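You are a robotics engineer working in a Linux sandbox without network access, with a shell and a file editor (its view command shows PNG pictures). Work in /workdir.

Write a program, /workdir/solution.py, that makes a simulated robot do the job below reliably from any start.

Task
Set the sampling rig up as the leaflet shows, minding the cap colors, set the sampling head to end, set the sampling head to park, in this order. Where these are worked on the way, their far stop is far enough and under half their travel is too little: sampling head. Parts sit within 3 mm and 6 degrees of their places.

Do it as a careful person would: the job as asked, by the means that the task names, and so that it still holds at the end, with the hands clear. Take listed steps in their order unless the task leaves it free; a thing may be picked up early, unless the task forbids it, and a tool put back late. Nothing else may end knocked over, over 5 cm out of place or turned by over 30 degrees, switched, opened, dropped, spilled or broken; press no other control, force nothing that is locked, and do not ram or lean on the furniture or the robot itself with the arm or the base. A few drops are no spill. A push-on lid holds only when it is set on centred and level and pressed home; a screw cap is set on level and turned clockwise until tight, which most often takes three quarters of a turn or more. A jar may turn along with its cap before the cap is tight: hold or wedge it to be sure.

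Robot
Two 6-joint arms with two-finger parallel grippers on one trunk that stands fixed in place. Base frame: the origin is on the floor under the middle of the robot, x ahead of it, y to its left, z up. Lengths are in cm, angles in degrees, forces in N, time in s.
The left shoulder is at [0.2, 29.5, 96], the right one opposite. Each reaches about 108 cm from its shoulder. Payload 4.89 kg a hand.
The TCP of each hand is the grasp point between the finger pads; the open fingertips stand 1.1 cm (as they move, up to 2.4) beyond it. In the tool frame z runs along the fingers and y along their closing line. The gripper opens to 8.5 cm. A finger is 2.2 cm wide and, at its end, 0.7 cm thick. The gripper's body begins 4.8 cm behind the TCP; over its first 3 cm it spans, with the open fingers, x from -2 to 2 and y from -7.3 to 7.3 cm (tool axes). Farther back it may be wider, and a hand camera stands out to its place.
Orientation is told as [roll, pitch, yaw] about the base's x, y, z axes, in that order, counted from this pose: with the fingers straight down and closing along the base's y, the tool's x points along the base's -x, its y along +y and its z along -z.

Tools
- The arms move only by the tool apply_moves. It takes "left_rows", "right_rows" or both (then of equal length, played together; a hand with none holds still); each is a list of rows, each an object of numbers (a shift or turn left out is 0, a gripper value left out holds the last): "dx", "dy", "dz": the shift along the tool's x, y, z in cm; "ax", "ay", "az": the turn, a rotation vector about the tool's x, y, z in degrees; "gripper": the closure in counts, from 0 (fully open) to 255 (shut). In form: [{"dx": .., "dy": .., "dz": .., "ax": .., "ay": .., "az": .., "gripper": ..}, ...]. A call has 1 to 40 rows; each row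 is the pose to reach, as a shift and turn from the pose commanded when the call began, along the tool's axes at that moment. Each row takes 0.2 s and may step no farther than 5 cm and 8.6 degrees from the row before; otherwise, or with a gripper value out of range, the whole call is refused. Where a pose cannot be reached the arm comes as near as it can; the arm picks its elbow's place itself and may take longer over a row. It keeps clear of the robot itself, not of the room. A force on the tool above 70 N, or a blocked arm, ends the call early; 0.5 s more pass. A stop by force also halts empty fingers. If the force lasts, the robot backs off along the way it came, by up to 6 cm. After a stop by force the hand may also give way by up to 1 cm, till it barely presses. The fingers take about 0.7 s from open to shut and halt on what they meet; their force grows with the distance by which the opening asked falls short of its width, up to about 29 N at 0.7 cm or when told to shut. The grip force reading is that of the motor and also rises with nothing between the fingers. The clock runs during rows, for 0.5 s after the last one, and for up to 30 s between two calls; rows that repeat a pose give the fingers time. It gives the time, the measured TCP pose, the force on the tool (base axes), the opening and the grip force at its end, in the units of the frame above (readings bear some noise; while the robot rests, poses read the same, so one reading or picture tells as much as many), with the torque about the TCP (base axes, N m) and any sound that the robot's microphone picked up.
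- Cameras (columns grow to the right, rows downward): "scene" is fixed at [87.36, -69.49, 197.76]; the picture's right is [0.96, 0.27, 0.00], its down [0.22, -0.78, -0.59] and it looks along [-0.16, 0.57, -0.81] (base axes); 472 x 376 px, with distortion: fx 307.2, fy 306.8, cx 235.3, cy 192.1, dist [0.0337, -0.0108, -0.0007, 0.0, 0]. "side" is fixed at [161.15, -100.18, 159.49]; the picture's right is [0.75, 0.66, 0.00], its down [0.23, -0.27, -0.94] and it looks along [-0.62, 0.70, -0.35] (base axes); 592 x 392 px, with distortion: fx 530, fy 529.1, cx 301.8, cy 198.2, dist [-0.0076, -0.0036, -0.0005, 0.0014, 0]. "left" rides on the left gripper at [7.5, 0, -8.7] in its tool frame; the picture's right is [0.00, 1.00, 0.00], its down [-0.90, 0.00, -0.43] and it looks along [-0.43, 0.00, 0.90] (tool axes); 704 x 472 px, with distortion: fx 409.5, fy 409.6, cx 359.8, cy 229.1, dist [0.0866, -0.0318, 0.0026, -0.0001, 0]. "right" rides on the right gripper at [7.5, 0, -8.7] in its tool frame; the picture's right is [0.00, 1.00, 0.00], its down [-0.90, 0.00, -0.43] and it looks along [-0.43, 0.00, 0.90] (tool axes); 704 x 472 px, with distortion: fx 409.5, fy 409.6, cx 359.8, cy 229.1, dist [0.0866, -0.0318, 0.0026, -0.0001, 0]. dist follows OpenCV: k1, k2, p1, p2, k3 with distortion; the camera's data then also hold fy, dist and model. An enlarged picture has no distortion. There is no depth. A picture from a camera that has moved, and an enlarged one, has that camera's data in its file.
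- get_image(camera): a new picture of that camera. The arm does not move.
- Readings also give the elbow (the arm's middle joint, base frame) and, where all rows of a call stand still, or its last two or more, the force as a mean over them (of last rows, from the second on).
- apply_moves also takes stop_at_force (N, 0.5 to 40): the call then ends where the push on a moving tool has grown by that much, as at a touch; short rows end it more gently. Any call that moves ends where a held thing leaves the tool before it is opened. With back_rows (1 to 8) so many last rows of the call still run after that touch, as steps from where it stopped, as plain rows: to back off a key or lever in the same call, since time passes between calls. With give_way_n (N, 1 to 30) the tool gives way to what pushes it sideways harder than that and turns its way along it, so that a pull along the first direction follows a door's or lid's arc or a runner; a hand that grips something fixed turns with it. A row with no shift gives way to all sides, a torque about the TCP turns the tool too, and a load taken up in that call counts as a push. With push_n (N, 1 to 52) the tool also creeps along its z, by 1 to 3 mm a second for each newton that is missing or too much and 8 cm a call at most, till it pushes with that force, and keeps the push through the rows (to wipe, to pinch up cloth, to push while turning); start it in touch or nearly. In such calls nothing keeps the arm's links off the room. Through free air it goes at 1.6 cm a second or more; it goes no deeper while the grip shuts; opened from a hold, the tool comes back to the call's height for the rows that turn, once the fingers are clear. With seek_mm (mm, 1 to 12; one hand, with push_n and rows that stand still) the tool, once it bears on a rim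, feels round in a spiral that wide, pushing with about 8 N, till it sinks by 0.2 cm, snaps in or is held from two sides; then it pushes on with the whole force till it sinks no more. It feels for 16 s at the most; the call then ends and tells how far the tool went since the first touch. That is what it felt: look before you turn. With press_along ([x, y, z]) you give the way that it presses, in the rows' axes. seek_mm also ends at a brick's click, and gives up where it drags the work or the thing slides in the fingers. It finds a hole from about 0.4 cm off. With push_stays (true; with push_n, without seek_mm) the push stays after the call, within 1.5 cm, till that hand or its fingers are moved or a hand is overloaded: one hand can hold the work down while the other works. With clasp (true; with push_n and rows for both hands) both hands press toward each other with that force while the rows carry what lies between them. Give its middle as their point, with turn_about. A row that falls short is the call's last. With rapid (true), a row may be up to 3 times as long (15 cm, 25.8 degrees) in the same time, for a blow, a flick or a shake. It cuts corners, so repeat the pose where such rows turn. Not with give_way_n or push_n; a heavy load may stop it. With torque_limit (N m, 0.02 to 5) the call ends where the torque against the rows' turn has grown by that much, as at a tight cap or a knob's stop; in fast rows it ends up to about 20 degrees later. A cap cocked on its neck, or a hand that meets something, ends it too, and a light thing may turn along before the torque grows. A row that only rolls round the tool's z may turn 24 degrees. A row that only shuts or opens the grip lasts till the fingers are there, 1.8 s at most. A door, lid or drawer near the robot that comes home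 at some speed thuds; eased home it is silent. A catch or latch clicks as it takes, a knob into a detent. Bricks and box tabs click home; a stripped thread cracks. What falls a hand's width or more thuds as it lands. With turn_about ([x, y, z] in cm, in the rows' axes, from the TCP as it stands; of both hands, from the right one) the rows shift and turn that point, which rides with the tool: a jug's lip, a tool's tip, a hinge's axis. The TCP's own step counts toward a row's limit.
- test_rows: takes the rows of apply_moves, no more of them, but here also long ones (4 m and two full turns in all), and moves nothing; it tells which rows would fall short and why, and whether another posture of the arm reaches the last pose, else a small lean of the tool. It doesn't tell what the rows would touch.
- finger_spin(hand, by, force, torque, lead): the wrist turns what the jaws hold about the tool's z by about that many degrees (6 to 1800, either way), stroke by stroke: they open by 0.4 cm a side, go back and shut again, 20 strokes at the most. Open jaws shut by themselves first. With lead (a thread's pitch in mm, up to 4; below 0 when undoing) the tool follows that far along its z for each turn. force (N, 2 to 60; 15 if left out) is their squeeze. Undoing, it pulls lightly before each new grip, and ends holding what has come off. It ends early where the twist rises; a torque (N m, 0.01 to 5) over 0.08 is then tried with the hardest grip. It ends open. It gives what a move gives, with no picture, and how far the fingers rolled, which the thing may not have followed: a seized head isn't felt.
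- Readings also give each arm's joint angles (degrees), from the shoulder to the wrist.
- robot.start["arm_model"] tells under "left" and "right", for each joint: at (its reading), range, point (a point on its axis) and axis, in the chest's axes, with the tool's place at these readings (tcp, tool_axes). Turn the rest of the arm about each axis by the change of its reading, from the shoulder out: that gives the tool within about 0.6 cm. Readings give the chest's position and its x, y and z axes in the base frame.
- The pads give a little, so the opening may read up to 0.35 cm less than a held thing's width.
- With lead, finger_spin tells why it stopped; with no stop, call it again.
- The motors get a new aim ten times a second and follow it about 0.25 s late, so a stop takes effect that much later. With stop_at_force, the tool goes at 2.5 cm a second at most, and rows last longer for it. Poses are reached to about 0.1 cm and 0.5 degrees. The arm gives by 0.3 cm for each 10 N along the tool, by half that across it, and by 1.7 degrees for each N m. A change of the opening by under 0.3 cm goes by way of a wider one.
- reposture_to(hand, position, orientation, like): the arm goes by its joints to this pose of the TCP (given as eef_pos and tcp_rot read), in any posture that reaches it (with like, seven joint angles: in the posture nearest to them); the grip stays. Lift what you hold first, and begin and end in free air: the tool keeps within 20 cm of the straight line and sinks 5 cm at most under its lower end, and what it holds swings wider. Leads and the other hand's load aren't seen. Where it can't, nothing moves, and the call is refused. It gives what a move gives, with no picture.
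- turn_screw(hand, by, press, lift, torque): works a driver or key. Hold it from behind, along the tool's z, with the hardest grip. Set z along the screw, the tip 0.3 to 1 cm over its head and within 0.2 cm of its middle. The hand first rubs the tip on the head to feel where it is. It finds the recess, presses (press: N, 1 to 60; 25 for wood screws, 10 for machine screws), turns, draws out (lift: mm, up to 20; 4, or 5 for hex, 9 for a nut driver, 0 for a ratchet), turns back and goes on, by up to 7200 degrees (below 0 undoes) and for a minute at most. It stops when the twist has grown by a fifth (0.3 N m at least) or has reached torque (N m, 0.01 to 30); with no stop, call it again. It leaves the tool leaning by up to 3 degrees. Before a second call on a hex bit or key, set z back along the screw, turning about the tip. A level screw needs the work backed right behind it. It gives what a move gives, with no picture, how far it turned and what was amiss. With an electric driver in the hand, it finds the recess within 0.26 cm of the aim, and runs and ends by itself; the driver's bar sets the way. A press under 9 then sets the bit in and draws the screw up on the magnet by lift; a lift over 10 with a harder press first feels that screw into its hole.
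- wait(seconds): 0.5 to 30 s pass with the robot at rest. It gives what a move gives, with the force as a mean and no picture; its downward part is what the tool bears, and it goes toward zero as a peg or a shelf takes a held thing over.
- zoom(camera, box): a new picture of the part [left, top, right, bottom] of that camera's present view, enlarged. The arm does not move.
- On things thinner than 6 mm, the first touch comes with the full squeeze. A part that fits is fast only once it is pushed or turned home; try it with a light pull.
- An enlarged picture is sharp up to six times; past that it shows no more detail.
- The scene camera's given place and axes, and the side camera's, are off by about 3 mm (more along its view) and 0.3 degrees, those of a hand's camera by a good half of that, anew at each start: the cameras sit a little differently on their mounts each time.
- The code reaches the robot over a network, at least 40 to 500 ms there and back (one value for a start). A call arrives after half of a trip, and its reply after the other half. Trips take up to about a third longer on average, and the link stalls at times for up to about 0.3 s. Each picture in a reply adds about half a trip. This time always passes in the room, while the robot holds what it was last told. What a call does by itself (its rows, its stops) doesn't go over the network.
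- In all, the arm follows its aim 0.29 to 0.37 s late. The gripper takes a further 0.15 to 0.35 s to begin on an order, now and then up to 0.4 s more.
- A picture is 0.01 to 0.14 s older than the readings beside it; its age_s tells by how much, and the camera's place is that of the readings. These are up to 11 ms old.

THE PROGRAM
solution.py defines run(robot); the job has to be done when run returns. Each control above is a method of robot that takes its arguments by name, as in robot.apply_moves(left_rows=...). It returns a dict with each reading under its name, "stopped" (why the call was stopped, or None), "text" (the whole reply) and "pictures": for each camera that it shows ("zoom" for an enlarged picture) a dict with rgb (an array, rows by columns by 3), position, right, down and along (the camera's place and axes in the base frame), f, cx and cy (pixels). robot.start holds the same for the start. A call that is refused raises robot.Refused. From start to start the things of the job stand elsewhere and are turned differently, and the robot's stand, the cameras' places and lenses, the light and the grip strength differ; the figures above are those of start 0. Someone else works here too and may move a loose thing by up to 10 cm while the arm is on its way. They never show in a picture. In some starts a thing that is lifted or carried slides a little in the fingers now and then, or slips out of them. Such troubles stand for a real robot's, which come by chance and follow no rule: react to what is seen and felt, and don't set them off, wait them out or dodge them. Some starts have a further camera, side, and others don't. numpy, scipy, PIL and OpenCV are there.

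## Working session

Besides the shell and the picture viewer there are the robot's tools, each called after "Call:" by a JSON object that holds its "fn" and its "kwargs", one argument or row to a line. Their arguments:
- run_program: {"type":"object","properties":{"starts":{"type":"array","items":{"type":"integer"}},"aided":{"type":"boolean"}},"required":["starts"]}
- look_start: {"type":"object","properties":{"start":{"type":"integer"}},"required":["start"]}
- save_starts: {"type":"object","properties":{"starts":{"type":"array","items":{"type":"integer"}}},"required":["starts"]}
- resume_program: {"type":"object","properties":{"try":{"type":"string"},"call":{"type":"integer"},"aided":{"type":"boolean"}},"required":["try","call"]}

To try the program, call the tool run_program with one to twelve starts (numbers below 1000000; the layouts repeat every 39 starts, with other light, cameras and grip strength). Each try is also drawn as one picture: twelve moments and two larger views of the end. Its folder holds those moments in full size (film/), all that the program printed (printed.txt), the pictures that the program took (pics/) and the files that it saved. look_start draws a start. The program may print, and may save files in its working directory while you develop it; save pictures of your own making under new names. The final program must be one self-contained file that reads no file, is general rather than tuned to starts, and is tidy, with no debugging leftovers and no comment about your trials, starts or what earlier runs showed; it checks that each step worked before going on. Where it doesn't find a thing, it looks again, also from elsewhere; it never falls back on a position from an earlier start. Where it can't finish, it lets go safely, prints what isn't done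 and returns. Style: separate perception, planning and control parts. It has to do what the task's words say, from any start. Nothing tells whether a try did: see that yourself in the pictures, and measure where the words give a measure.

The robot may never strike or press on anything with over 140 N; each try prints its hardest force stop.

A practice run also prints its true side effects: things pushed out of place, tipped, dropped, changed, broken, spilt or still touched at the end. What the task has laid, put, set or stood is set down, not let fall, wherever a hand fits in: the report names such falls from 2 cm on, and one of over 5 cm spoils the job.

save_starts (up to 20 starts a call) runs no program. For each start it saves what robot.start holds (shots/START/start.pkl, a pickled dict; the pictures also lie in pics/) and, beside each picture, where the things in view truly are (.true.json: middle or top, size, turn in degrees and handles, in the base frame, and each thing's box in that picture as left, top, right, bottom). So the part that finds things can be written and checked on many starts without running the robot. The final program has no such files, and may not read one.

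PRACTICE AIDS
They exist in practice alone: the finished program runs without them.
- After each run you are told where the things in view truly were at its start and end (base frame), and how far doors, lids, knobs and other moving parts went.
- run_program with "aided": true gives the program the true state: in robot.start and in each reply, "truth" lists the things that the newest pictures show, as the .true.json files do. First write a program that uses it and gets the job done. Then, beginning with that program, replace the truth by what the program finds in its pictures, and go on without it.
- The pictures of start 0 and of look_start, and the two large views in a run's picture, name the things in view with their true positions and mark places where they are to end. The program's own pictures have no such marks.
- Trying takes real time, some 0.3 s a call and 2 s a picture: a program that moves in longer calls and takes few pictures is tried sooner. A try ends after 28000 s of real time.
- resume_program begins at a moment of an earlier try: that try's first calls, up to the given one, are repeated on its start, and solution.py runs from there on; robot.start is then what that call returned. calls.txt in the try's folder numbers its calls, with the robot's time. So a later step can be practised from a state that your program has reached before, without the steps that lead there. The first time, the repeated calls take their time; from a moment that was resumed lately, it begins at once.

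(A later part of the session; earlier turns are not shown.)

```bash
cd /workdir; cat src/g_moves.py
```

```text
from e_parts import *  # build: drop
from f_routes import *  # build: drop

# =====================================================================================
# Planning: what is where, and how to move a part
# =====================================================================================

BACK_OFF = 6.0
OVER_RIM = 1.2
PLAY = 0.7
RELAY_COST = 7.0
CHANCE = np.random.default_rng(0)  # varies viewpoints and passing places, so that a second attempt is not like the first


@dataclass
class Seat:
    """The pose in which a part is to be left, and how deep it sits there. A passing place has no name."""
    T: np.ndarray
    depth: float = 0.0
    name: str = None


@dataclass
class World:
    """What is known of the bench. misses: tool poses at which something went wrong."""
    stage: np.ndarray
    board: np.ndarray
    travel: float = 0.0
    parts: list = field(default_factory=list)
    misses: list = field(default_factory=list)

    @property
    def head(self):
        return self.stage @ pose([0, HEAD_PARK - self.travel, HEAD_HEIGHT])

    @property
    def leaflet(self):
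        return self.board @ LEAFLET_BY_BOARD

    def supports(self):
        return [BENCH.carried(self.board), BOARD.carried(self.board), PLATE.carried(self.stage)]

    def fixtures(self):
        return ([solid.carried(self.stage) for solid in GANTRY + RINGS + STOPS]
                + [solid.carried(self.head) for solid in HEAD_SOLIDS]
                + [solid.carried(self.board) for solid in [SLEEVE, *BOARD_RACKS]]
                + [solid.carried(self.leaflet) for solid in LEAFLET_SOLIDS])

    def surroundings(self):
        return ROBOT_SOLIDS + [solid.carried(self.board) for solid in APPARATUS]

    def loose(self, *without):
        return [solid for part in self.parts if part not in without for solid in part.solids()]

    def occluders(self, *without):
        return self.supports()[1:] + self.fixtures() + self.loose(*without)

    def solids(self, *without):
        return self.supports() + self.fixtures() + self.surroundings() + self.loose(*without)

    def seated(self, name):
        return next((part for part in self.parts if part.seat == name), None)

    def riders(self):
        """The parts that sit in the head."""
        body = HEAD_BODY.carried(self.head)
        return [part for part in self.parts if any(body.distance(solid.T[:3, 3]) < 1.5 for solid in part.solids())]

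    def slid(self, travel):
        """This world with the head, and all that it carries, at another place on its rail."""
        shift, riders = (self.travel - travel) * self.stage[:3, 1], self.riders()
        parts = [Part(part.kind, shifted(part.T, shift), part.seat) if part in riders else part for part in self.parts]
        return World(self.stage, self.board, travel, parts, self.misses)

    def seat(self, name):
        """A seat by its name: "block", "well 1" to "well 5" from the PARK side, a ring's, "pocket 1" or 2, "hole"."""
        word, _, number = name.partition(" ")
        if word == "well":
            foot = [*np.add(BLOCK_SEAT, WELLS[int(number) - 1]), KINDS["block"].height - WELL_DEPTH]
            return Seat(self.stage @ pose(foot), WELL_DEPTH, name)
        if word == "pocket":
            return Seat(self.head @ pose([*POCKETS[int(number) - 1], -POCKET_DEPTH]), POCKET_DEPTH, name)
        if word == "hole":
            return Seat(self.head @ pose([*SYRINGE_HOLE, -HUB_HEIGHT]), HUB_HEIGHT, name)
        if word == "block":
            return Seat(self.stage @ pose([*BLOCK_SEAT, 0]), STOP_HEIGHT, name)
        return Seat(self.stage @ pose([*CUP_SEATS[word], 0]), RING_HEIGHT, name)

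    def sleeve(self):
        return Seat(self.board @ pose([*SLEEVE.T[:2, 3], SLEEVE.T[2, 3] + SLEEVE.half[2] - HUB_HEIGHT]), HUB_HEIGHT)

    def in_the_way(self, part, seat):
        """The other parts that stand in this one, or where it has to come down to its seat."""
        way = Body(load_balls(part.kind)), line(seat.T, shifted(seat.T, (seat.depth + OVER_RIM) * UP))
        return [other for other in self.parts if other is not part and other.kind.name != "block"
                and (way[0].clearance(way[1], other.solids(), 1.0).min() < -0.1 and not other.seat
                     or part.kind.name == "block" and part.solids()[0].distance(other.T[:3, 3]) < -0.3)]

    def level_under(self, points):
        """The height of the bench, board or plate at each place."""
        level = np.full(points.shape[:-1], self.board[2, 3])
        for solid in self.supports()[1:]:
            top = solid.T[2, 3] + solid.half[2]
            level = np.where(solid.distance(points * [1, 1, 0] + top * UP) < 0.01, top, level)
        return level

    def free_places(self, part, attitude):
        """The poses in which a part turned like this can rest on a level place, and how much room it has in each."""
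        balls = carry_balls(pose(R=attitude), load_balls(part.kind))
        corners = np.vstack([section.corners() for section in part.kind.sections]) @ attitude.T
        foot = np.append((attitude @ part.kind.middle)[:2], corners[:, 2].min())
        x, y = CHANCE.uniform(0, 1.5, 2)
        grid = apply(self.board, lattice(np.arange(x - 11.5, 16, 1.5), np.arange(y - 19, 56, 1.5), [0])[:, :3])
        grid[:, 2] = self.level_under(grid)
        rims = grid[:, None] + ((corners[::3] - foot)[:, None] + circle(0.8, 0, count=4)).reshape(-1, 3)
        grid = grid[(np.ptp(self.level_under(rims), axis=1) == 0) & (WORK_TOP.carried(self.board).distance(rims).max(axis=1) < 0)]
        reserved = box("block seat", (-2, 2), (-7.5, 7.5), (0, 3)).carried(self.seat("block").T)
        solids = self.fixtures() + self.surroundings() + self.loose(part) + [reserved, PLUG.carried(self.board)]
        room = Body(balls).clearance(pose((grid - foot)[:, None] + np.outer([0, 6], UP)), solids, 5.0).min(axis=1)
        for step in self.supports()[1:]:
            beside = grid[:, 2] < step.T[2, 3]
            room[beside] = np.minimum(room[beside], Body(balls).clearance(pose(grid[beside] - foot), [step], 5.0) + 1.0)
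        overhead = np.min([solid.distance(grid + 15 * UP) for solid in solids], axis=0)
        return pose(grid - foot, attitude)[room > 1.2], np.minimum(room, overhead - 5)[room > 1.2]


def sits_in(part, seat):
    """Whether a part is at a seat, to well within what the task allows."""
    return np.linalg.norm(part.middle - apply(seat.T, part.kind.middle)) < 0.27 and angle_between(part.T[:3, 2], UP) < 6


def centred(kind, held):
    """A part's pose in tool axes once the pads have squared it up between them."""
    line_of_pads = np.array([0.0, 1.0, 0.0])
    z = unit(held[:3, 2] * [1, 0, 1])
    x = line_of_pads * np.sign(held[1, 0]) if kind.name == "block" else held[:3, 0]
    centre = apply(held, kind.middle) * [1, 0, 1]
    return frame_along(centre - kind.height / 2 * z, z, x)


def seating(seat, near, held, kind):
    """The tool pose next to a given one that puts a part held like this at the seat's pose."""
    now = near @ held
    x = seat[:3, 0] * np.sign(dot(seat[:3, 0], now[:3, 0])) if kind.name == "block" else now[:3, 0]
    return frame_along(seat[:3, 3], seat[:3, 2], x) @ inverse(held)


def load_balls(kind):
    """Balls that cover a part, in its own axes."""
    if kind.name == "block":
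        return np.vstack([lattice([-0.8, 0.8], np.linspace(-6.3, 6.3, 9), [1.3], 1.3), lattice([-2, 2], [-7.5, 7.5], [0, 2.6])])
    return np.vstack([beads(s.T[:3, 3] - (s.half[2] - 0.5 * s.half[0]) * UP, s.T[:3, 3] + (s.half[2] - 0.5 * s.half[0]) * UP,
                            s.half[0], 0.8) for s in kind.sections if s.name not in OPENINGS])


def grasp_pose(kind, tilt, low, reach):
    """The tool's pose in the part's axes, leaning by tilt about its closing line.

    The pads' corners come down to the height low, and at most as far as reach beyond the part's axis.
    """
    sine, cosine = abs(np.sin(np.radians(tilt))), abs(np.cos(np.radians(tilt)))
    across, height = min(1.2 * sine, reach - PAD_HALF * cosine), low + PAD_HALF * sine
    R = turn([0, tilt, 0]) @ TOOL_DOWN
    pad_end = np.array([-np.sign(tilt) * across, 0, height if abs(tilt) <= 90 else kind.height - height])
    return pose(pad_end - fingertip(kind.width) * R[:, 2], R)


def pad_cover(kind, grasp):
    """How far inside the pads' edges the part's axis comes in a grasp."""
    x, _, z = apply(inverse(grasp), np.outer(np.linspace(0.15, kind.height - 0.15, 40), UP)).T
    return np.minimum(PAD_HALF - np.abs(x), fingertip(kind.width) - z).max()


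@cache
def grasps_of(name):
    """The grasps of a kind of part (or of the knob), and how much each is to be avoided."""
    kind, options = {**KINDS, "knob": KNOB_KIND}[name], []
    tilts = [0] + [sign * tilt for tilt in (15, 30, 45, 60, 75, 89, 91, 105, 120, 135) for sign in (1, -1)]
    reaches = sorted({3.0, kind.width / 2 - 0.25, 0.5}, reverse=True) if name != "syringe" else [3.0, 1.2]
    for tilt, (rank, low), reach in itertools.product(tilts, enumerate(kind.grip_heights), reaches):
        T, cost = grasp_pose(kind, tilt, low, reach), 0.5 * rank + 0.5 * reaches.index(reach) + 0.3 * (tilt < 0)
        if reach < 3 and (abs(tilt) < 40 or name in ("block", "knob") or np.allclose(T, options[-1][0])) or pad_cover(kind, T) < 0.25:
            continue
        if name != "block":
            options.append((T, cost))
        elif abs(tilt) < 50:
            options += [(pose([0, along, 0], turn([0, 0, 90])) @ T, cost + abs(along)) for along in (0, -1.5, 1.5, -3, 3)]
    return np.array([T for T, _ in options]), np.array([cost for _, cost in options])


def backed_off(T, distance=BACK_OFF):
    return shifted(T, -distance * T[..., :3, 2])


def lift_for(part):
    """How far a part has to rise to be free of any holder."""
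    return HUB_HEIGHT + 1.8 if part.kind.name == "syringe" and part.T[2, 2] > 0.8 else 4.0


@cache
def gripping_hand(width, play):
    """The hand as it comes to a part of this width, with the pads where they will be once shut on it."""
    balls = np.vstack([finger_balls(width + play), pad_balls(width - 0.1), HAND_BODY])
    balls[balls[:, 3] > 0, 3] += 0.4
    return Body(balls)


class Dock:
    """The ways in which one hand can hold a part at one place: a cost for each grasp and spin about the part's axis."""

    def __init__(self, kinematics, world, kind, T, lift, grasps, without=(), least_room=0.1):
        self.width, self.lift, self.least_room = kind.width, lift, least_room
        self.space = Space(kinematics, world.solids(*without))
        self.groups = [[s] for s in world.supports()] + [
            [s for s in world.fixtures() + world.surroundings() if s.name != kind.name], world.loose(*without)]
        if kind.name != "block":
            T = frame_along(T[:3, 3], T[:3, 2], -UP if abs(T[2, 2]) < 0.99 else world.stage[:3, 0])
        spins = np.arange(0, 360, 180.0 if kind.name == "block" else 10.0)
        self.tools = T @ pose(R=turn(spins[:, None] * UP)) @ grasps[:, None]
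        self.cost = np.full(self.tools.shape[:2], np.inf)
        self.checked = np.zeros(self.cost.shape, bool)
        ends = np.stack([self.tools, backed_off(self.tools), shifted(self.tools, lift * UP)])
        reach = kinematics.solve(ends)[2].min(axis=0)
        ok = (reach > 0) & (self.tools[..., 2, 2] < 0.05)
        lean = angle_between(self.tools[..., :3, 2], -UP) / 45
        stretch = np.maximum(4 - reach, 0) if kind.name == "syringe" else 0.3 * np.maximum(3 - reach, 0)
        self.extra = stretch + 0.6 * lean**2 + 0.25 * lean**4
        for miss in world.misses:
            alike = np.linalg.norm(self.tools[..., :3, 3] - miss[:3, 3], axis=-1) < 1.0
            self.extra += 3.0 * alike * (np.abs(dot(self.tools[..., :3, 1], miss[:3, 1])) > 0.93)
        plug = PLUG.carried(world.board)
        self.extra += 1.0 * (plug.distance(self.tools[..., :3, 3] + 2.4 * self.tools[..., :3, 2]) < 0.5 * kind.width + 0.8)
        self.cost[ok] = self.extra[ok] + self.crowding(self.tools[ok][:, None])

    def crowding(self, paths, play=PLAY):
        """The cost of how near the hand comes to things along each path."""
        total = np.zeros(len(paths))
        for group in self.groups:
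            ok = np.isfinite(total)
            room = gripping_hand(self.width, play).clearance(paths[ok], group, 0.7).min(axis=-1)
            total[ok] += np.where(room < self.least_room, np.inf, 3 * ((0.7 - room) / 0.6) ** 2)
        return total

    def best(self, grasp):
        """The best spin for this grasp, checked along the hand's way in and out."""
        while True:
            at = grasp, np.argmin(self.cost[grasp])
            if self.checked[at] or np.isinf(self.cost[at]):
                return at
            T = self.tools[at]
            path = np.concatenate([line(backed_off(T), T, 0.8), line(T, shifted(T, self.lift * UP), 0.8)])
            jump = np.abs(np.diff(self.space.kinematics.solve(path)[0], axis=0)).max()
            free = jump < 30 and self.space.arm_room(path[::2]).min() > 0
            self.cost[at] = self.extra[at] + self.crowding(path[None])[0] if free else np.inf
            self.checked[at] = True

    def opening(self, T):
        """The widest useful opening with which to come to a tool pose."""
        path = line(backed_off(T), T, 0.8)[None]
        least = self.crowding(path)[0]
        return self.width + next(play for play in (2.0, 1.5, 1.1, PLAY) if self.crowding(path, play)[0] <= least + 0.4)


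@dataclass
class Move:
    """One hand takes a part at the tool pose pick, coming with this opening, and leaves it at a seat."""
    side: str
    part: Part
    seat: Seat
    pick: np.ndarray
    place: np.ndarray
    opening: float
    cost: float


class Planner:
    """Chooses hands and grasps, and passing places where a part cannot go straight to its seat."""

    def __init__(self, kinematics, world):
        self.kinematics, self.world = kinematics, world

    def docks(self, kind, T, lift, without):
        return {side: Dock(kinematics, self.world, kind, T, lift, grasps_of(kind.name)[0], without)
                for side, kinematics in self.kinematics.items()}

    def join(self, part, seat, picks, places):
        """The cheapest move between two sets of docks; None if no grasp suits both."""
        moves = []
        for side in self.kinematics:
            pick, place = picks[side], places[side]
            while True:
                total = grasps_of(part.kind.name)[1] + pick.cost.min(axis=1) + place.cost.min(axis=1)
                grasp = np.argmin(total)
                if np.isinf(total[grasp]):
                    break
                a, b = pick.best(grasp), place.best(grasp)
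                if grasps_of(part.kind.name)[1][grasp] + pick.cost[a] + place.cost[b] <= total[grasp]:
                    moves.append(Move(side, part, seat, pick.tools[a], place.tools[b], pick.opening(pick.tools[a]), total[grasp]))
                    break
        return min(moves, key=lambda move: move.cost, default=None)

    def resting_places(self, part, attitude, toward, count):
        """Places at which to leave a part turned like this, well apart and best first."""
        poses, room = self.world.free_places(part, attitude)
        spots = apply(poses, part.kind.middle)
        spans = [np.linalg.norm(spots - kinematics.base, axis=1) for kinematics in self.kinematics.values()]
        near_edge = np.maximum(-7 - apply(inverse(self.world.board), spots)[:, 0], 0)
        badness = (2 * np.maximum(4.5 - room, 0) + 0.3 * np.maximum(np.max(spans, axis=0) - 78, 0) + 0.3 * near_edge
                   + 0.05 * (np.linalg.norm(spots - part.middle, axis=1) + np.linalg.norm(spots - toward, axis=1))
                   + CHANCE.uniform(0, 1, len(spots)))
        chosen = []
        for k in np.argsort(badness):
            if len(chosen) < count and all(np.linalg.norm(spots[k] - other) > 7 for other in [*spots[chosen], part.middle]):
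                chosen.append(k)
        return [Seat(T) for T in poses[chosen]]

    def passing_places(self, part, toward):
        """Places at which to leave a part for a while, best first. One that does not stand may be laid on its side."""
        name, stands = part.kind.name, part.T[2, 2] > 0.7
        if name == "block":
            yaws = azimuth_of(part.T[:3, 0]), azimuth_of(self.world.stage[:3, 0])
            return [seat for yaw in yaws for seat in self.resting_places(part, turn(yaw * UP), toward, 4)]
        upright = [] if name == "syringe" else self.resting_places(part, np.eye(3), toward, 8)
        if stands and upright:
            return upright
        lying = [self.resting_places(part, frame_along(0 * UP, axis)[:3, :3], toward, 3)
                 for axis in heading(azimuth_of(part.middle) + CHANCE.normal([145, 215, 180, 105, 255], 10))]
        lying = [seat for rank in itertools.zip_longest(*lying) for seat in rank if seat]
        return [self.world.sleeve()] * (name == "syringe") + lying[:5] + upright[:3] + lying[5:] + upright[3:]

    def first_move(self, part, seat, ignored=()):
        """The first move that brings a part toward its seat, with the cost of all of them; None if there is none."""
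        kind, without = part.kind, (part, *ignored)
        picks = self.docks(kind, part.T, lift_for(part), without)
        if all(np.isinf(dock.cost).all() for dock in picks.values()):
            return None
        places = self.docks(kind, seat.T, seat.depth + OVER_RIM, without)
        best = self.join(part, seat, picks, places)
        if best and best.cost < RELAY_COST + 2 or kind.name == "syringe" and part.T[2, 2] > 0.9:
            return best
        for tried, stop in enumerate(self.passing_places(part, seat.T[:3, 3])):
            if best and best.cost < RELAY_COST + 2 + tried:
                break
            between = self.docks(kind, stop.T, stop.depth + 4.0, without)
            first = self.join(part, stop, picks, between)
            second = first and self.join(part, seat, between, places)
            if second or first and part.T[2, 2] < 0.7:
                first.cost += RELAY_COST + (second.cost if second else 20)
                best = min(first, best or first, key=lambda move: move.cost)
        return best

    def move_aside(self, part, away_from):
        """A move that takes a part to a passing place well away from a point; None if there is none."""
        picks = self.docks(part.kind, part.T, lift_for(part), [part])
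        for stop in self.passing_places(part, part.middle):
            if np.linalg.norm(stop.T[:3, 3] - away_from) > 10:
                move = self.join(part, stop, picks, self.docks(part.kind, stop.T, stop.depth + 4.0, [part]))
                if move:
                    return move
        return None

    def clearing_move(self, part, seat):
        """A move that takes away a neighbour which hinders the hand; None if none would help."""
        neighbours = [other for other in self.world.parts
                      if other is not part and not other.seat and other.kind.name not in ("block", "syringe")
                      and min(solid.distance(other.middle) for solid in part.solids()) < 9]
        options = []
        for ignored in [[other] for other in neighbours] + [neighbours] * (len(neighbours) > 1):
            then = (len(ignored) == 1 or not options) and self.first_move(part, seat, ignored)
            ignored = sorted(ignored, key=lambda other: np.linalg.norm(other.middle - part.middle))
            move = then and next(filter(None, (self.move_aside(other, part.middle) for other in ignored)), None)
            if move:
                move.cost += RELAY_COST * len(ignored) + then.cost
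                options.append(move)
        return min(options, key=lambda move: move.cost, default=None)

    def next_move(self, part, seat):
        """The move to make next so that a part gets to its seat; None if there is none."""
        for other in self.world.in_the_way(part, seat):
            return self.move_aside(other, seat.T[:3, 3])
        move = self.first_move(part, seat)
        if move and move.cost < 18:
            return move
        return min(filter(None, (move, self.clearing_move(part, seat))), key=lambda m: m.cost, default=None)

    def placing(self, side, part, held, seat, near):
        """The tool pose that seats a part held like this (its pose in tool axes), near a given one; None if there is none."""
        dock = Dock(self.kinematics[side], self.world, part.kind, seat.T, seat.depth + OVER_RIM, inverse(held)[None], [part], -0.08)
        dock.extra += np.linalg.norm(turn_of(near[:3, :3].T @ dock.tools[0, :, :3, :3]), axis=-1) / 60
        dock.cost += dock.extra
        at = dock.best(0)
        return dock.tools[at] if np.isfinite(dock.cost[at]) else None

    def slide(self, goal):
        """The hand, the grip on the knob and the opening that take the head farthest toward a travel, and how far."""
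        grasps, dislike = grasps_of("knob")
        count = int(abs(goal - self.world.travel) / 4) + 2
        options = []
        for side, kinematics in self.kinematics.items():
            worst = None
            for reached, travel in enumerate(np.linspace(self.world.travel, goal, count)):
                world = self.world.slid(travel)
                dock = Dock(kinematics, world, KNOB_KIND, world.head @ KNOB_FOOT, 0.0, grasps)
                first = dock if worst is None else first
                worst = dock.cost if worst is None else np.maximum(worst, dock.cost)
                cost = worst + dislike[:, None] + 2 * np.abs(dot(dock.tools[..., :3, 1], world.stage[:3, 0]))
                for at in zip(*np.unravel_index(np.argsort(cost, axis=None)[:20], cost.shape)):
                    a, b = first.tools[at], dock.tools[at]
                    path = np.concatenate([line(backed_off(a), a), line(a, b), line(b, backed_off(b))])
                    smooth = np.abs(np.diff(kinematics.solve(path)[0], axis=0)).max() < 30
                    if reached and np.isfinite(cost[at]) and smooth and dock.space.arm_room(path).min() > 0:
                        options.append((cost[at] - 10 * reached, side, a, first, travel))
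                        break
        if not options:
            return None
        _, side, grip, dock, travel = min(options, key=lambda option: option[0])
        return side, grip, dock.opening(grip), travel
```

```bash
cd /workdir; cat src/h_arm.py; cat src/k_job.py
```

```text
from g_moves import *  # build: drop

# =====================================================================================
# Control: the arms
# =====================================================================================

TIGHT = 1.0
ASTRAY = 0.6


class Trouble(Exception):
    """A step that did not work out."""


class NoWay(Trouble):
    """A motion that could not be planned, or that the arm cannot follow. Nothing has been touched."""


class Arm:
    """Moves one hand along given poses. aim: the pose last commanded, as far as the readings tell it."""

    def __init__(self, robot, side):
        self.robot, self.side = robot, side
        self.kinematics = Kinematics(robot.start, side)
        self.mount_error = np.zeros(6)
        self.lens = View(robot.start["pictures"][side], side)
        self.note(robot.start)
        self.aim, self.readings = self.T, 1

    def note(self, reply):
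        side = self.side
        tilt = Rotation.from_euler("xyz", reply[f"{side}_tcp_rot"], degrees=True).as_matrix()
        self.T = pose(reply[f"{side}_eef_pos"], tilt @ TOOL_DOWN)
        self.gap = reply[f"{side}_finger_gap"]
        self.force = np.array(reply.get(f"{side}_mean force", reply[f"{side}_wrist_force"]), float)
        self.stopped = reply["stopped"]

    def command(self, poses, gap=None, **options):
        """One call of apply_moves through the poses. Returns how far (cm) from the last one the hand ended."""
        local = inverse(self.aim) @ np.asarray(poses)
        rows = [dict(zip(("dx", "dy", "dz", "ax", "ay", "az"), map(float, [*T[:3, 3], *turn_of(T[:3, :3])])))
                for T in local]
        if gap is not None:
            rows[0]["gripper"] = int(np.clip(round(255 * (1 - gap / FULL_GAP)), 0, 255))
        try:
            self.note(self.robot.apply_moves(**{f"{self.side}_rows": rows}, **options))
        except self.robot.Refused as refusal:
            raise Trouble(f"a move was refused ({refusal})") from refusal
        error = inverse(poses[-1]) @ self.T
        step = np.concatenate([error[:3, 3], turn_of(error[:3, :3])])
        miss = max(np.linalg.norm(step[:3]), 0.3 * np.linalg.norm(step[3:]))
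        if self.stopped or "push_n" in options:
            self.aim, self.readings = self.T, 0
        elif self.readings and miss < ASTRAY and np.linalg.norm(self.force) > 5:
            self.aim = poses[-1]
        else:
            self.readings = self.readings + 1 if miss < ASTRAY else 1
            trust = max(1 / self.readings, 0.6 if np.linalg.norm(step[:3]) > 0.2 else 0.1)
            self.aim = nudged(poses[-1], trust * step)
        return miss

    def follow(self, path, pace=1.0, gap=None, corrections=2):
        """Runs along a path at a pace (one, or one for each of its steps), easing in and out, and lets the arm settle."""
        path = np.concatenate([self.aim[None], path[1:]])
        turns = Rotation.from_matrix(path[:, :3, :3])
        effort = np.maximum(np.linalg.norm(np.diff(path[:, :3, 3], axis=0), axis=1) / 4.0,
                            np.degrees((turns[1:] * turns[:-1].inv()).magnitude()) / 7.5)
        run = np.concatenate([[0], np.cumsum(effort / pace + 1e-9)])
        ramp = np.array([0.25, 0.6])
        strides = np.concatenate([ramp, np.ones(max(int(np.ceil(run[-1] - 2 * ramp.sum())), 0)), ramp[::-1]])
        at = np.minimum(np.cumsum(strides) / strides.sum() * run[-1], run[-1])
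        poses = pose(np.column_stack([np.interp(at, run, path[:, k, 3]) for k in range(3)]),
                     Slerp(run, turns)(at).as_matrix())
        poses = np.concatenate([poses, poses[-1:]])
        while len(poses):
            swung = np.linalg.norm(turn_of(self.aim[:3, :3].T @ poses[:, :3, :3]), axis=1) > 160
            count = min(40, int(np.argmax(swung)) if swung.any() else len(poses))
            miss = self.command(poses[:count], gap)
            if self.stopped:
                raise Trouble(f"the {self.side} arm was held up on its way ({self.stopped})")
            if miss > (2.0 if corrections else ASTRAY):
                raise NoWay(f"the {self.side} arm fell short")
            if miss > ASTRAY:
                return self.follow(np.concatenate([self.aim[None], poses[count - 1:]]), np.min(pace), None, corrections - 1)
            poses, gap = poses[count:], None

    def move(self, T, pace):
        self.follow(line(self.aim, T), pace)

    def draw_back(self, path):
        """Goes a few steps back along a path on which the hand has been held up."""
        away = inverse(self.T) @ path
        nearest = np.argmin(np.linalg.norm(away[:, :3, 3], axis=1) + 0.3 * np.linalg.norm(turn_of(away[:, :3, :3]), axis=1))
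        self.follow(np.concatenate([self.aim[None], path[max(nearest - 1, 0)::-1][:3]]), 0.2)

    def feel(self, goals, force, speed):
        """Goes straight from pose to pose (speed in cm/s) till something is touched. Tells whether something was."""
        legs = [line(a, b, 0.2 * speed, speed)[1:] for a, b in zip([self.aim, *goals], goals)]
        poses = np.concatenate(legs + [goals[-1:]])
        for first in range(0, len(poses), 40):
            if self.command(poses[first:first + 40], stop_at_force=force) > ASTRAY or self.stopped:
                return True
        return False

    def press_down(self, rows, **options):
        """Presses straight down with a set force for so many rows."""
        self.command([self.aim] * rows, press_along=[float(v) for v in -self.aim[2, :3]], **options)

    def set_gap(self, gap, rise=0.0):
        self.command([shifted(self.aim, rise * UP)] * 2, gap)

    def picture(self, target=None, width=None):
        """A picture from this hand; with a target, enlarged so that it spans that width (cm) there."""
        if target is None:
            picture = self.robot.get_image(camera=self.side)["pictures"][self.side]
        else:
            self.lens.T = self.T @ CAMERA_MOUNT
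            half = self.lens.size / 2 * np.clip(width * self.lens.scale_at(target) / self.lens.size[0], 1 / 6, 0.95)
            middle = np.clip(self.lens.project(target), half, self.lens.size - half)
            edges = [int(round(v)) for v in (*(middle - half), *(middle + half))]
            picture = self.robot.zoom(camera=self.side, box=edges)["pictures"]["zoom"]
        view = View(picture, self.side, self.gap)
        view.T = nudged(view.reported, self.mount_error)
        return view


class Workcell:
    """Both arms, of which one works while the other waits aside. load: the part in hand and its pose in tool axes."""

    def __init__(self, robot):
        self.arms = {side: Arm(robot, side) for side in OTHER}
        self.usable = list(self.arms)
        self.world = self.arm = self.load = None

    @property
    def planner(self):
        return Planner({side: self.arms[side].kinematics for side in self.usable}, self.world)

    def carried(self):
        """The part in hand, with its pose brought up to date; None if the hand is empty."""
        if self.load is None:
            return None
        part, held = self.load
        part.T = self.arm.T @ held
        return part

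    def space(self, arm, gap=None):
        if self.world is None:
            return Space(arm.kinematics, ROBOT_SOLIDS)
        if self.load is None or arm is not self.arm:
            return Space(arm.kinematics, self.world.solids(), (arm.gap, gap) if gap else (arm.gap,))
        part, held = self.load
        return Space(arm.kinematics, self.world.solids(part), (arm.gap,), carry_balls(held, load_balls(part.kind)))

    def go(self, T, gap=None):
        """Takes the working hand to a pose, setting its opening on the way."""
        space = self.space(self.arm, gap)
        path = space.route(self.arm.aim, T, BENCH_HEIGHT + PLATE_HEIGHT)
        if path is None:
            raise NoWay(f"the {self.arm.side} arm found no free way")
        self.travel(path, space.hand_room(path, 6.0), gap)

    def travel(self, path, room, gap):
        """Runs along a path, the slower the less room there is; where it is tight, by touch."""
        room = np.minimum(room[1:], room[:-1])
        pace = np.clip(ndimage.minimum_filter1d(room, 5) / 5, 0.3, 1.0 if self.load is None else 0.75)
        for tight, steps in itertools.groupby(range(len(room)), lambda k: room[k] < TIGHT):
            steps = np.array(list(steps))
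            try:
                if not tight:
                    self.arm.follow(path[steps[0]:steps[-1] + 2], pace[steps], gap)
                    gap = None
                elif self.arm.feel(path[steps + 1], 10.0, 2.5):
                    raise Trouble(f"the {self.arm.side} arm touched something on its way")
            except Trouble:
                self.arm.draw_back(path[:steps[-1] + 2])
                raise
        if gap is not None:
            self.arm.set_gap(gap)

    def park(self):
        if self.arm is not None:
            outward = 55 if self.arm.side == "left" else -55
            self.go(pose(self.arm.kinematics.base * [1, 1, 0] + 38 * heading(outward) + 134 * UP, turn(outward * UP) @ TOOL_DOWN))
            self.arm = None

    def use(self, side):
        if self.arm is not self.arms[side]:
            self.park()
            self.arm = self.arms[side]
        return self.arm

    def make_ready(self):
        """Draws each hand out from under its shoulder and parks it."""
        for side in self.arms:
            arm = self.use(side)
            out = (arm.T[:3, 3] - arm.kinematics.base) * [1, 1, 0]
            if np.linalg.norm(out) < 33:
                arm.move(shifted(arm.aim, 33 * unit(out) - out), 1.0)
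        self.park()

    def go_to_any(self, options):
        """Goes to the first of these (side, tool pose) that there is a way to. Tells whether there was one."""
        for side, T in options:
            self.use(side)
            try:
                self.go(T)
                return True
            except NoWay:
                continue
        return False
from j_handler import *  # build: drop

# =====================================================================================
# The job
# =====================================================================================

TASKS = ["set the sampling rig up", "set the head to END", "set the head to PARK"]
MOST_TRIES_FOR_A_SEAT = 18


class Job:
    """Sets the rig up step by step as the leaflet shows, and then runs the head to END and back to PARK."""

    def __init__(self, robot):
        self.cell = Workcell(robot)
        self.scout = Scout(self.cell)
        self.handler = Handler(self.cell, self.scout)
        self.steps, self.tries = [], Counter()
        self.undone = list(TASKS)

    @property
    def world(self):
        return self.cell.world

    def prepare(self):
        """Finds everything and turns the leaflet into steps, each of which names the kind of part for some seats."""
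        self.cell.make_ready()
        self.scout.calibrate(self.scout.find_rig())
        self.scout.find_head()
        vials, cups = self.scout.read_leaflet(VIAL_PANEL), self.scout.read_leaflet(CUP_PANEL)
        self.steps = [{"block": "block"},
                      {f"well {k}": f"{colour} vial" for k, colour in enumerate(vials, 1)},
                      {f"{ring} ring": f"{colour} cup" for ring, colour in zip(CUP_SEATS, cups)},
                      {"pocket 1": "rinse vial", "pocket 2": "rinse vial"},
                      {"hole": "syringe"}]
        self.scout.find_missing()

    def empty_seats(self, step):
        """The seats of a step that are not filled, once any part found at its seat has been counted in."""
        for name, kind in step.items():
            for part in self.world.parts:
                if part.kind.name == kind and not part.seat and part.views and not self.world.seated(name):
                    self.scout.count_in(part, self.world.seat(name))
        return {name: kind for name, kind in step.items() if not self.world.seated(name)}

    def advance(self, seats):
        """One move toward filling one of these seats: lying parts first, while there is most room at their seats."""
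        options = [(self.tries[name] // 3, round(part.T[2, 2], 1), name, part) for name, kind in seats.items()
                   for part in self.world.parts if part.kind.name == kind and not part.seat]
        if self.scout.lost_at or not options:
            self.tries.update(dict.fromkeys(seats, 0.5 if options else 4))
            return self.scout.find_missing()
        *_, name, part = min(options, key=lambda option: option[:3])
        self.tries[name] += 1
        if not self.scout.study(part) or self.scout.lost_at or self.scout.count_in(part, self.world.seat(name)):
            return None
        move = self.cell.planner.next_move(part, self.world.seat(name))
        if move is None:
            raise Trouble(f"no way to take the {part.kind.name}")
        if move.part is part or self.scout.study(move.part):
            self.handler.carry_out(move)
        return None

    def check(self, step):
        """Looks the parts of a step over. Tells whether all of them sit properly."""
        self.scout.inspect([self.world.seated(name) for name in step])
        return not self.empty_seats(step)

    def set_up(self):
        """Works at the first step that is not done, and looks each one over when it is, till all are."""
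        checked = set()
        while len(checked) < len(self.steps):
            number, step = next((k, step) for k, step in enumerate(self.steps) if self.empty_seats(step) or k not in checked)
            checked.discard(number)
            seats = self.empty_seats(step)
            if any(self.tries[name] > MOST_TRIES_FOR_A_SEAT for name in seats):
                raise Trouble(f"could not fill: {', '.join(seats)}")
            try:
                if seats:
                    self.advance(seats)
                elif self.check(step):
                    checked.add(number)
            except Trouble as trouble:
                print(f"Trying again: {trouble}.")
                self.tries.update(dict.fromkeys(step, 0.25))
                self.handler.empty_hand()

    def still_set_up(self):
        return all(not self.empty_seats(step) and self.check(step) for step in self.steps)

    def run(self):
        self.prepare()
        for _ in range(3):
            self.undone = list(TASKS)
            self.set_up()
            for goal in (HEAD_TRAVEL, 0.0):
                self.undone.pop(0)
                self.handler.slide_to(goal)
            if self.still_set_up():
                self.undone = []
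                return
        self.undone = TASKS[:1]
        raise Trouble("the rig does not stay set up")

    def stand_down(self):
        """Leaves the hands empty and clear of the rig."""
        for action in (self.handler.empty_hand, self.cell.park):
            try:
                action()
            except Trouble as trouble:
                print(f"While standing down: {trouble}.")


def run(robot):
    job = Job(robot)
    try:
        job.run()
        print("Done: the rig is set up, and its head has been at END and is back at PARK.")
    except Trouble as trouble:
        print(f"Stopped: {trouble}. Not done: {'; '.join(job.undone)}.")
    job.stand_down()
```

```bash
cd /workdir; cat src/i_scout.py
```

```text
from h_arm import *  # build: drop

# =====================================================================================
# Control: taking the pictures that keep the world up to date
# =====================================================================================

SEARCH_ORDER = ["block", "syringe", "rinse vial", "rinse vial", "orange cup", "cream cup"] + [f"{c} vial" for c in CAP_COLOURS]
SEARCH_AREA = box("area", (-15, 24), (-24, 60), (0, 14))
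SURVEYS = ([(1, -13, 36, 5), (1, -13, 36, 32), (1, 2, 36, 28), (1, 2, 36, 5), (-7, 24, 36, 5), (-7, 24, 36, 30)],
           [(x, y, 27, tilt) for x, y in ((-6, -15), (8, -15), (8, 4), (-6, 4), (-6, 22), (-6, 40)) for tilt in (12, 38)],
           [(x, y, 32, tilt) for x, y in ((4, 50), (4, 34), (4, 18), (16, 4), (16, -14), (0, -6)) for tilt in (20, 45)])


class Scout:
    """Finds the rig and the parts, and looks again wherever something has changed."""

    def __init__(self, cell):
        self.cell = cell
        self.lost_at, self.likely = [], []

    @property
    def world(self):
        return self.cell.world

    def face(self, points, distance, tilt, earlier=(), sides=None, without=(), axis=UP):
        """Brings a hand's camera to face the points. Tells whether that could be done."""
        cell, occluders, options = self.cell, self.world.occluders(*without), []
        for side in sides or cell.usable:
            arm = cell.arms[side]
            found = viewpoints(cell.space(arm), arm.aim, points, occluders, distance, tilt, axis, earlier)
            options += [(cost + 1.5 * (arm is not cell.arm), side, T) for cost, T in found]
        return cell.go_to_any(option[1:] for option in sorted(options, key=lambda option: option[0]))

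    def find_rig(self):
        """Finds the stage and the board from above, from further places if need be."""
        views = []
        for looks in ({"left": (5, 45), "right": (5, -30)}, {"right": (-12, 20, -50), "left": (-15, 25, 60)}):
            for side, azimuths in looks.items():
                eye = np.array([38.0 + len(views) // 4 * 6, 18.0 if side == "left" else -22.0, 142.0])
                for azimuth in azimuths:
                    target = 72 * heading(azimuth) + BENCH_HEIGHT * UP
                    sight = target - eye
                    T = tool_poses_facing(target, [np.linalg.norm(sight)], [angle_between(sight, -UP)], [azimuth_of(sight)])[0]
                    if self.cell.go_to_any([(side, T)]):
                        views.append(self.cell.arm.picture())
            stage = find_stage(views)
            board = None if stage is None else find_board(views, stage)
            if board is not None:
                self.cell.world = World(stage, board)
                return views
        raise Trouble("the stage and the parts board were not found")

    def calibrate(self, overview):
        """Fits the stage and the mounts of both hand cameras to close views of the stage."""
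        cell, world, views = self.cell, self.world, []
        world.parts = [Part(UNSURVEYED, world.board)]
        for side in sorted(cell.arms, key=lambda side: cell.arms[side] is not cell.arm):
            own = []
            for y, distance, tilt in ((-6, 38, 10), (-8, 25, 8), (-3, 27, 45), (-9, 27, 45), (2, 24, 25)):
                if self.face(apply(world.stage, lattice([-6, 2], [y - 6, y + 6], [0.5])[:, :3]), distance, tilt, own, [side], world.parts):
                    own.append(cell.arm.picture())
            views += own
            if len(own) < 3:
                cell.usable.remove(side)
        fit = fit_stage(views + overview, world.stage, (0.6, 0.3, 0.15, 0.1), {side: np.zeros(6) for side in cell.arms})
        if fit.features < 15 or not cell.usable:
            raise Trouble("the stage could not be made out closely")
        for side, error in fit.mounts.items():
            cell.arms[side].mount_error = error
        world.stage = fit.T
        world.board = fit_board(views + overview, shifted(world.board, (fit.T[2, 3] - PLATE_HEIGHT - world.board[2, 3]) * UP), (0.4, 0.2))

    def read_leaflet(self, panel):
        """The colours in a panel of the leaflet, from the PARK side on."""
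        cell, leaflet = self.cell, self.world.leaflet
        target, options = apply(leaflet, panel.middle), []
        tools = tool_poses_facing(target, [30, 36, 44, 52], [60, 50, 40], azimuth_of(leaflet[:3, 0]) + np.arange(-45, 46, 15))
        for side in cell.usable:
            space = cell.space(cell.arms[side])
            for T in tools[(space.arm_room(tools) > 0.5) & (space.hand_room(tools, 4.0) > 3)]:
                sight = (T @ CAMERA_MOUNT)[:3, 3] - target
                options.append((np.linalg.norm(sight) + 0.5 * angle_between(sight, leaflet[:3, 2]), side, T))
        options = [option[1:] for option in sorted(options, key=lambda option: option[0])]
        for first in range(0, min(len(options), 24), 6):
            if cell.go_to_any(options[first:first + 6]):
                colours = read_panel(cell.arm.picture(target, 22), leaflet, panel)
                if colours:
                    return colours
        raise Trouble("the leaflet could not be read")

    def find_head(self):
        """Measures where the head is on its rail."""
        world, views = self.world, []
        for distance, tilt in ((24, 15), (24, 40), (40, 10), (40, 35), (50, 20)):
            if self.face(apply(world.head, KNOB.corners()[40::8] + 0.1 * UP), distance, tilt, views):
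                views.append(self.cell.arm.picture())
            travel = fit_head(views, world.stage) if len(views) > 1 else None
            if travel is not None:
                self.note_travel(0.0 if travel < 0.08 else min(travel, HEAD_TRAVEL))
                return
        raise Trouble("the head's knob was not found")

    def note_travel(self, travel):
        shift = (self.world.travel - travel) * self.world.stage[:3, 1]
        for part in self.world.riders() if travel != self.world.travel else ():
            part.T, part.views = shifted(part.T, shift), []
        self.world.travel = travel

    def picture(self, focus):
        """A labelled picture from where the working hand is. Parts that it shows to be gone are given up as lost."""
        view, carried = label(self.cell.arm.picture(), focus), self.cell.carried()
        for part in list(self.world.parts):
            if part.kind is UNSURVEYED or part is carried:
                continue
            match, area, share = compare(part.kind, part.T, view, self.world.occluders(part))
            if area < 0.7 * part.kind.width**2 or view.scale_at(part.middle) < 9:
                continue
            if match > 0.4:
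                part.views = sorted([view, *part.views], key=lambda v: -v.scale_at(part.middle))[:5]
            elif match < 0.1 and share > 0.8 and shows_well(view, part.middle) and not part.faint:
                self.lose(part)
        return view

    def lose(self, part):
        if part in self.world.parts:
            self.world.parts.remove(part)
            self.lost_at.append(part.middle)
            self.likely.append(part)

    def missing(self):
        names = list(SEARCH_ORDER)
        for part in self.world.parts:
            if part.kind is not UNSURVEYED:
                names.remove(part.kind.name)
        return names

    def search(self, views, region):
        """Looks through some views for the missing parts."""
        world = self.world
        ballot, before = Ballot(views, region, world.surroundings()), len(world.parts)
        for name in self.missing():
            known = [part for part in world.parts if part.kind is not UNSURVEYED]
            likely = [part.T for part in self.likely if part.kind.name == name][-2:]
            likely += [world.sleeve().T, world.seat("hole").T] * (name == "syringe")
            occluders = world.occluders(*set(world.parts) - set(known))
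            part = find_part(KINDS[name], ballot, occluders, world.board[2, 3], known, likely)
            if part:
                world.parts.append(part)
        found, world.parts = world.parts[before:], [part for part in world.parts if part.kind is not UNSURVEYED]
        for part in found:
            self.refit(part, part.views)
            part.faint = any(lost.kind is part.kind and np.linalg.norm(lost.middle - part.middle) < 0.5 for lost in self.likely)

    def search_around(self, place):
        views, bench = [], self.world.board[2, 3]
        for tilt in (5, 32, 32):
            if self.face(place + circle(4, 0.5, count=6), 32, tilt, views):
                views.append(self.picture(place))
        self.search(views, box("area", (-20, 20), (-20, 20), (0, max(place[2] + 8 - bench, 14))).carried(pose([*place[:2], bench])))

    def survey(self, looks, earlier):
        """Takes pictures of places on the bench, never twice quite alike, and searches them."""
        world, views = self.world, []
        for x, y, distance, tilt in looks + CHANCE.uniform(-1, 1, np.shape(looks)) * [1.5, 1.5, 1, 4]:
            place = apply(world.board, [x, y, 2.0])
            unseen = [part for part in world.parts if part.kind is UNSURVEYED]
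            if self.face(place + circle(7, 0, count=8), distance, tilt, (earlier + views)[-6:], without=unseen):
                views.append(self.picture(place))
        self.search(views, SEARCH_AREA.carried(world.board))
        return views

    def find_missing(self):
        """Looks where parts were lost, and then all over the bench, till it has every part."""
        for _ in range(len(SEARCH_ORDER)):
            if self.lost_at and self.missing():
                self.search_around(self.lost_at.pop())
        views = []
        for looks in SURVEYS:
            if self.missing():
                views = self.survey(looks, views)
        self.lost_at = []

    def refit(self, part, views, level=None):
        """Fits a part to views anew, level if it seems to stand or lie on what is under it. Returns its worst match."""
        kind, occluders = part.kind, self.world.occluders(part)
        if level is None:
            level = self.world.sleeve().T[2, 3] if kind.name == "syringe" else self.world.level_under(part.middle)
        part.T = fit_anew(kind, part.T, views, occluders, level)
        return min(agreement(kind, part.T, [view], occluders)[0] or 1.0 for view in views)

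    def look_into(self, cup):
        """Pictures of both ends of a cup that lies on its side."""
        views = []
        for T in (cup.T, end_for_end(cup.kind, cup.T)):
            if self.face(apply(T, circle(0.75, cup.kind.height, count=4)), 22, 35, without=[cup], axis=T[:3, 2]):
                views.append(self.picture(cup.middle))
        return views

    def study(self, part):
        """Measures a part and its neighbours from close by, from further sides if need be. Tells whether it was there."""
        kind, before, views = part.kind, part.T, []
        body = kind.sections[0].carried(before)
        points = np.vstack([body.corners()[::4 if body.round else 1], [part.middle] * 4])
        for tilt in (12, 42, 26, 8):
            part.T = before
            if self.face(points, 26 if kind.name == "block" else 21, tilt, views, without=[part]):
                views.append(self.picture(part.middle))
            if part not in self.world.parts:
                return False
            if tilt == 12:
                continue
            for other in self.world.parts:
                if other is not part and not other.seat and other.views and np.linalg.norm(other.middle - part.middle) < 12:
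                    self.refit(other, other.views)
            if len(views) > 1:
                part.views = sorted(views, key=lambda view: -compare(kind, before, view, self.world.occluders(part))[0])[:2]
            if part.views and self.refit(part, part.views) > 0.55:
                if kind.is_cup and abs(part.T[2, 2]) < 0.7:
                    ends = self.look_into(part)
                    part.T = right_way_round(kind, part.T, part.T, ends + views, self.world.occluders(part))
                return part in self.world.parts
        self.lose(part)
        return False

    def confirm(self, part):
        """One more look from where the hand is. Tells whether all is still as it was measured."""
        before, count = part.T, len(self.world.parts)
        view = self.picture(part.middle)
        if len(self.world.parts) < count:
            return False
        if self.refit(part, [view] + [v for v in part.views if v is not view][:2]) < 0.55:
            self.lose(part)
            return False
        shift, twist = part.middle - apply(before, part.kind.middle), turn_of(part.T[:3, :3] @ before[:3, :3].T)
        return np.linalg.norm(shift) < 0.3 and np.linalg.norm(twist) < 9

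    def look_in_hand(self):
        """Measures how the part in hand is held."""
        (part, held), tool = self.cell.load, self.cell.arm.T
        expected = tool @ held
        view = self.picture(apply(expected, part.kind.middle))
        self.cell.load = part, inverse(tool) @ fit_held(part.kind, expected, tool, view)

    def inspect(self, parts):
        """Looks at seated parts from two sides or more; any that does not sit properly counts as loose again."""
        views, unclear = [], parts

        def clear_views(part):
            looks = ((view, *compare(part.kind, part.T, view, self.world.occluders(part))) for view in views)
            return [view for view, match, area, _ in looks if match > 0.5 and area > 0.4 * part.kind.width**2]

        for tilt in (15, 42, 30, 50):
            points = np.array([apply(part.T, share * part.kind.height * UP) for part in unclear for share in (0.8, 1)])
            if self.face(points, 22 + 0.5 * np.ptp(points, axis=0).max(), tilt, views, without=parts):
                views.append(self.picture(points.mean(axis=0)))
            unclear = [part for part in parts if part in self.world.parts and len(clear_views(part)) < 2]
            if not unclear:
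                break
        if len(views) < 2 and unclear:
            raise Trouble("the seated parts could not be looked over")
        for part in parts:
            if part in self.world.parts:
                name, part.seat, part.views = part.seat, None, views if part in unclear else clear_views(part)
                if not self.count_in(part, self.world.seat(name)) and self.refit(part, views) < 0.45:
                    self.lose(part)

    def count_in(self, part, seat):
        """Gives a part a seat if it is measured there, or if its views match it there about as well as anywhere."""
        if np.linalg.norm(part.middle - apply(seat.T, part.kind.middle)) > 2.5:
            return False
        occluders = self.world.occluders(part)
        self.refit(part, part.views, seat.T[2, 3])
        at_seat, as_fitted = (agreement(part.kind, T, part.views, occluders)[0] for T in (seat.T, part.T))
        if at_seat > 0.5 and (sits_in(part, seat) or at_seat > as_fitted - 0.07):
            part.seat, part.T = seat.name, seat.T
        return part.seat is not None
```

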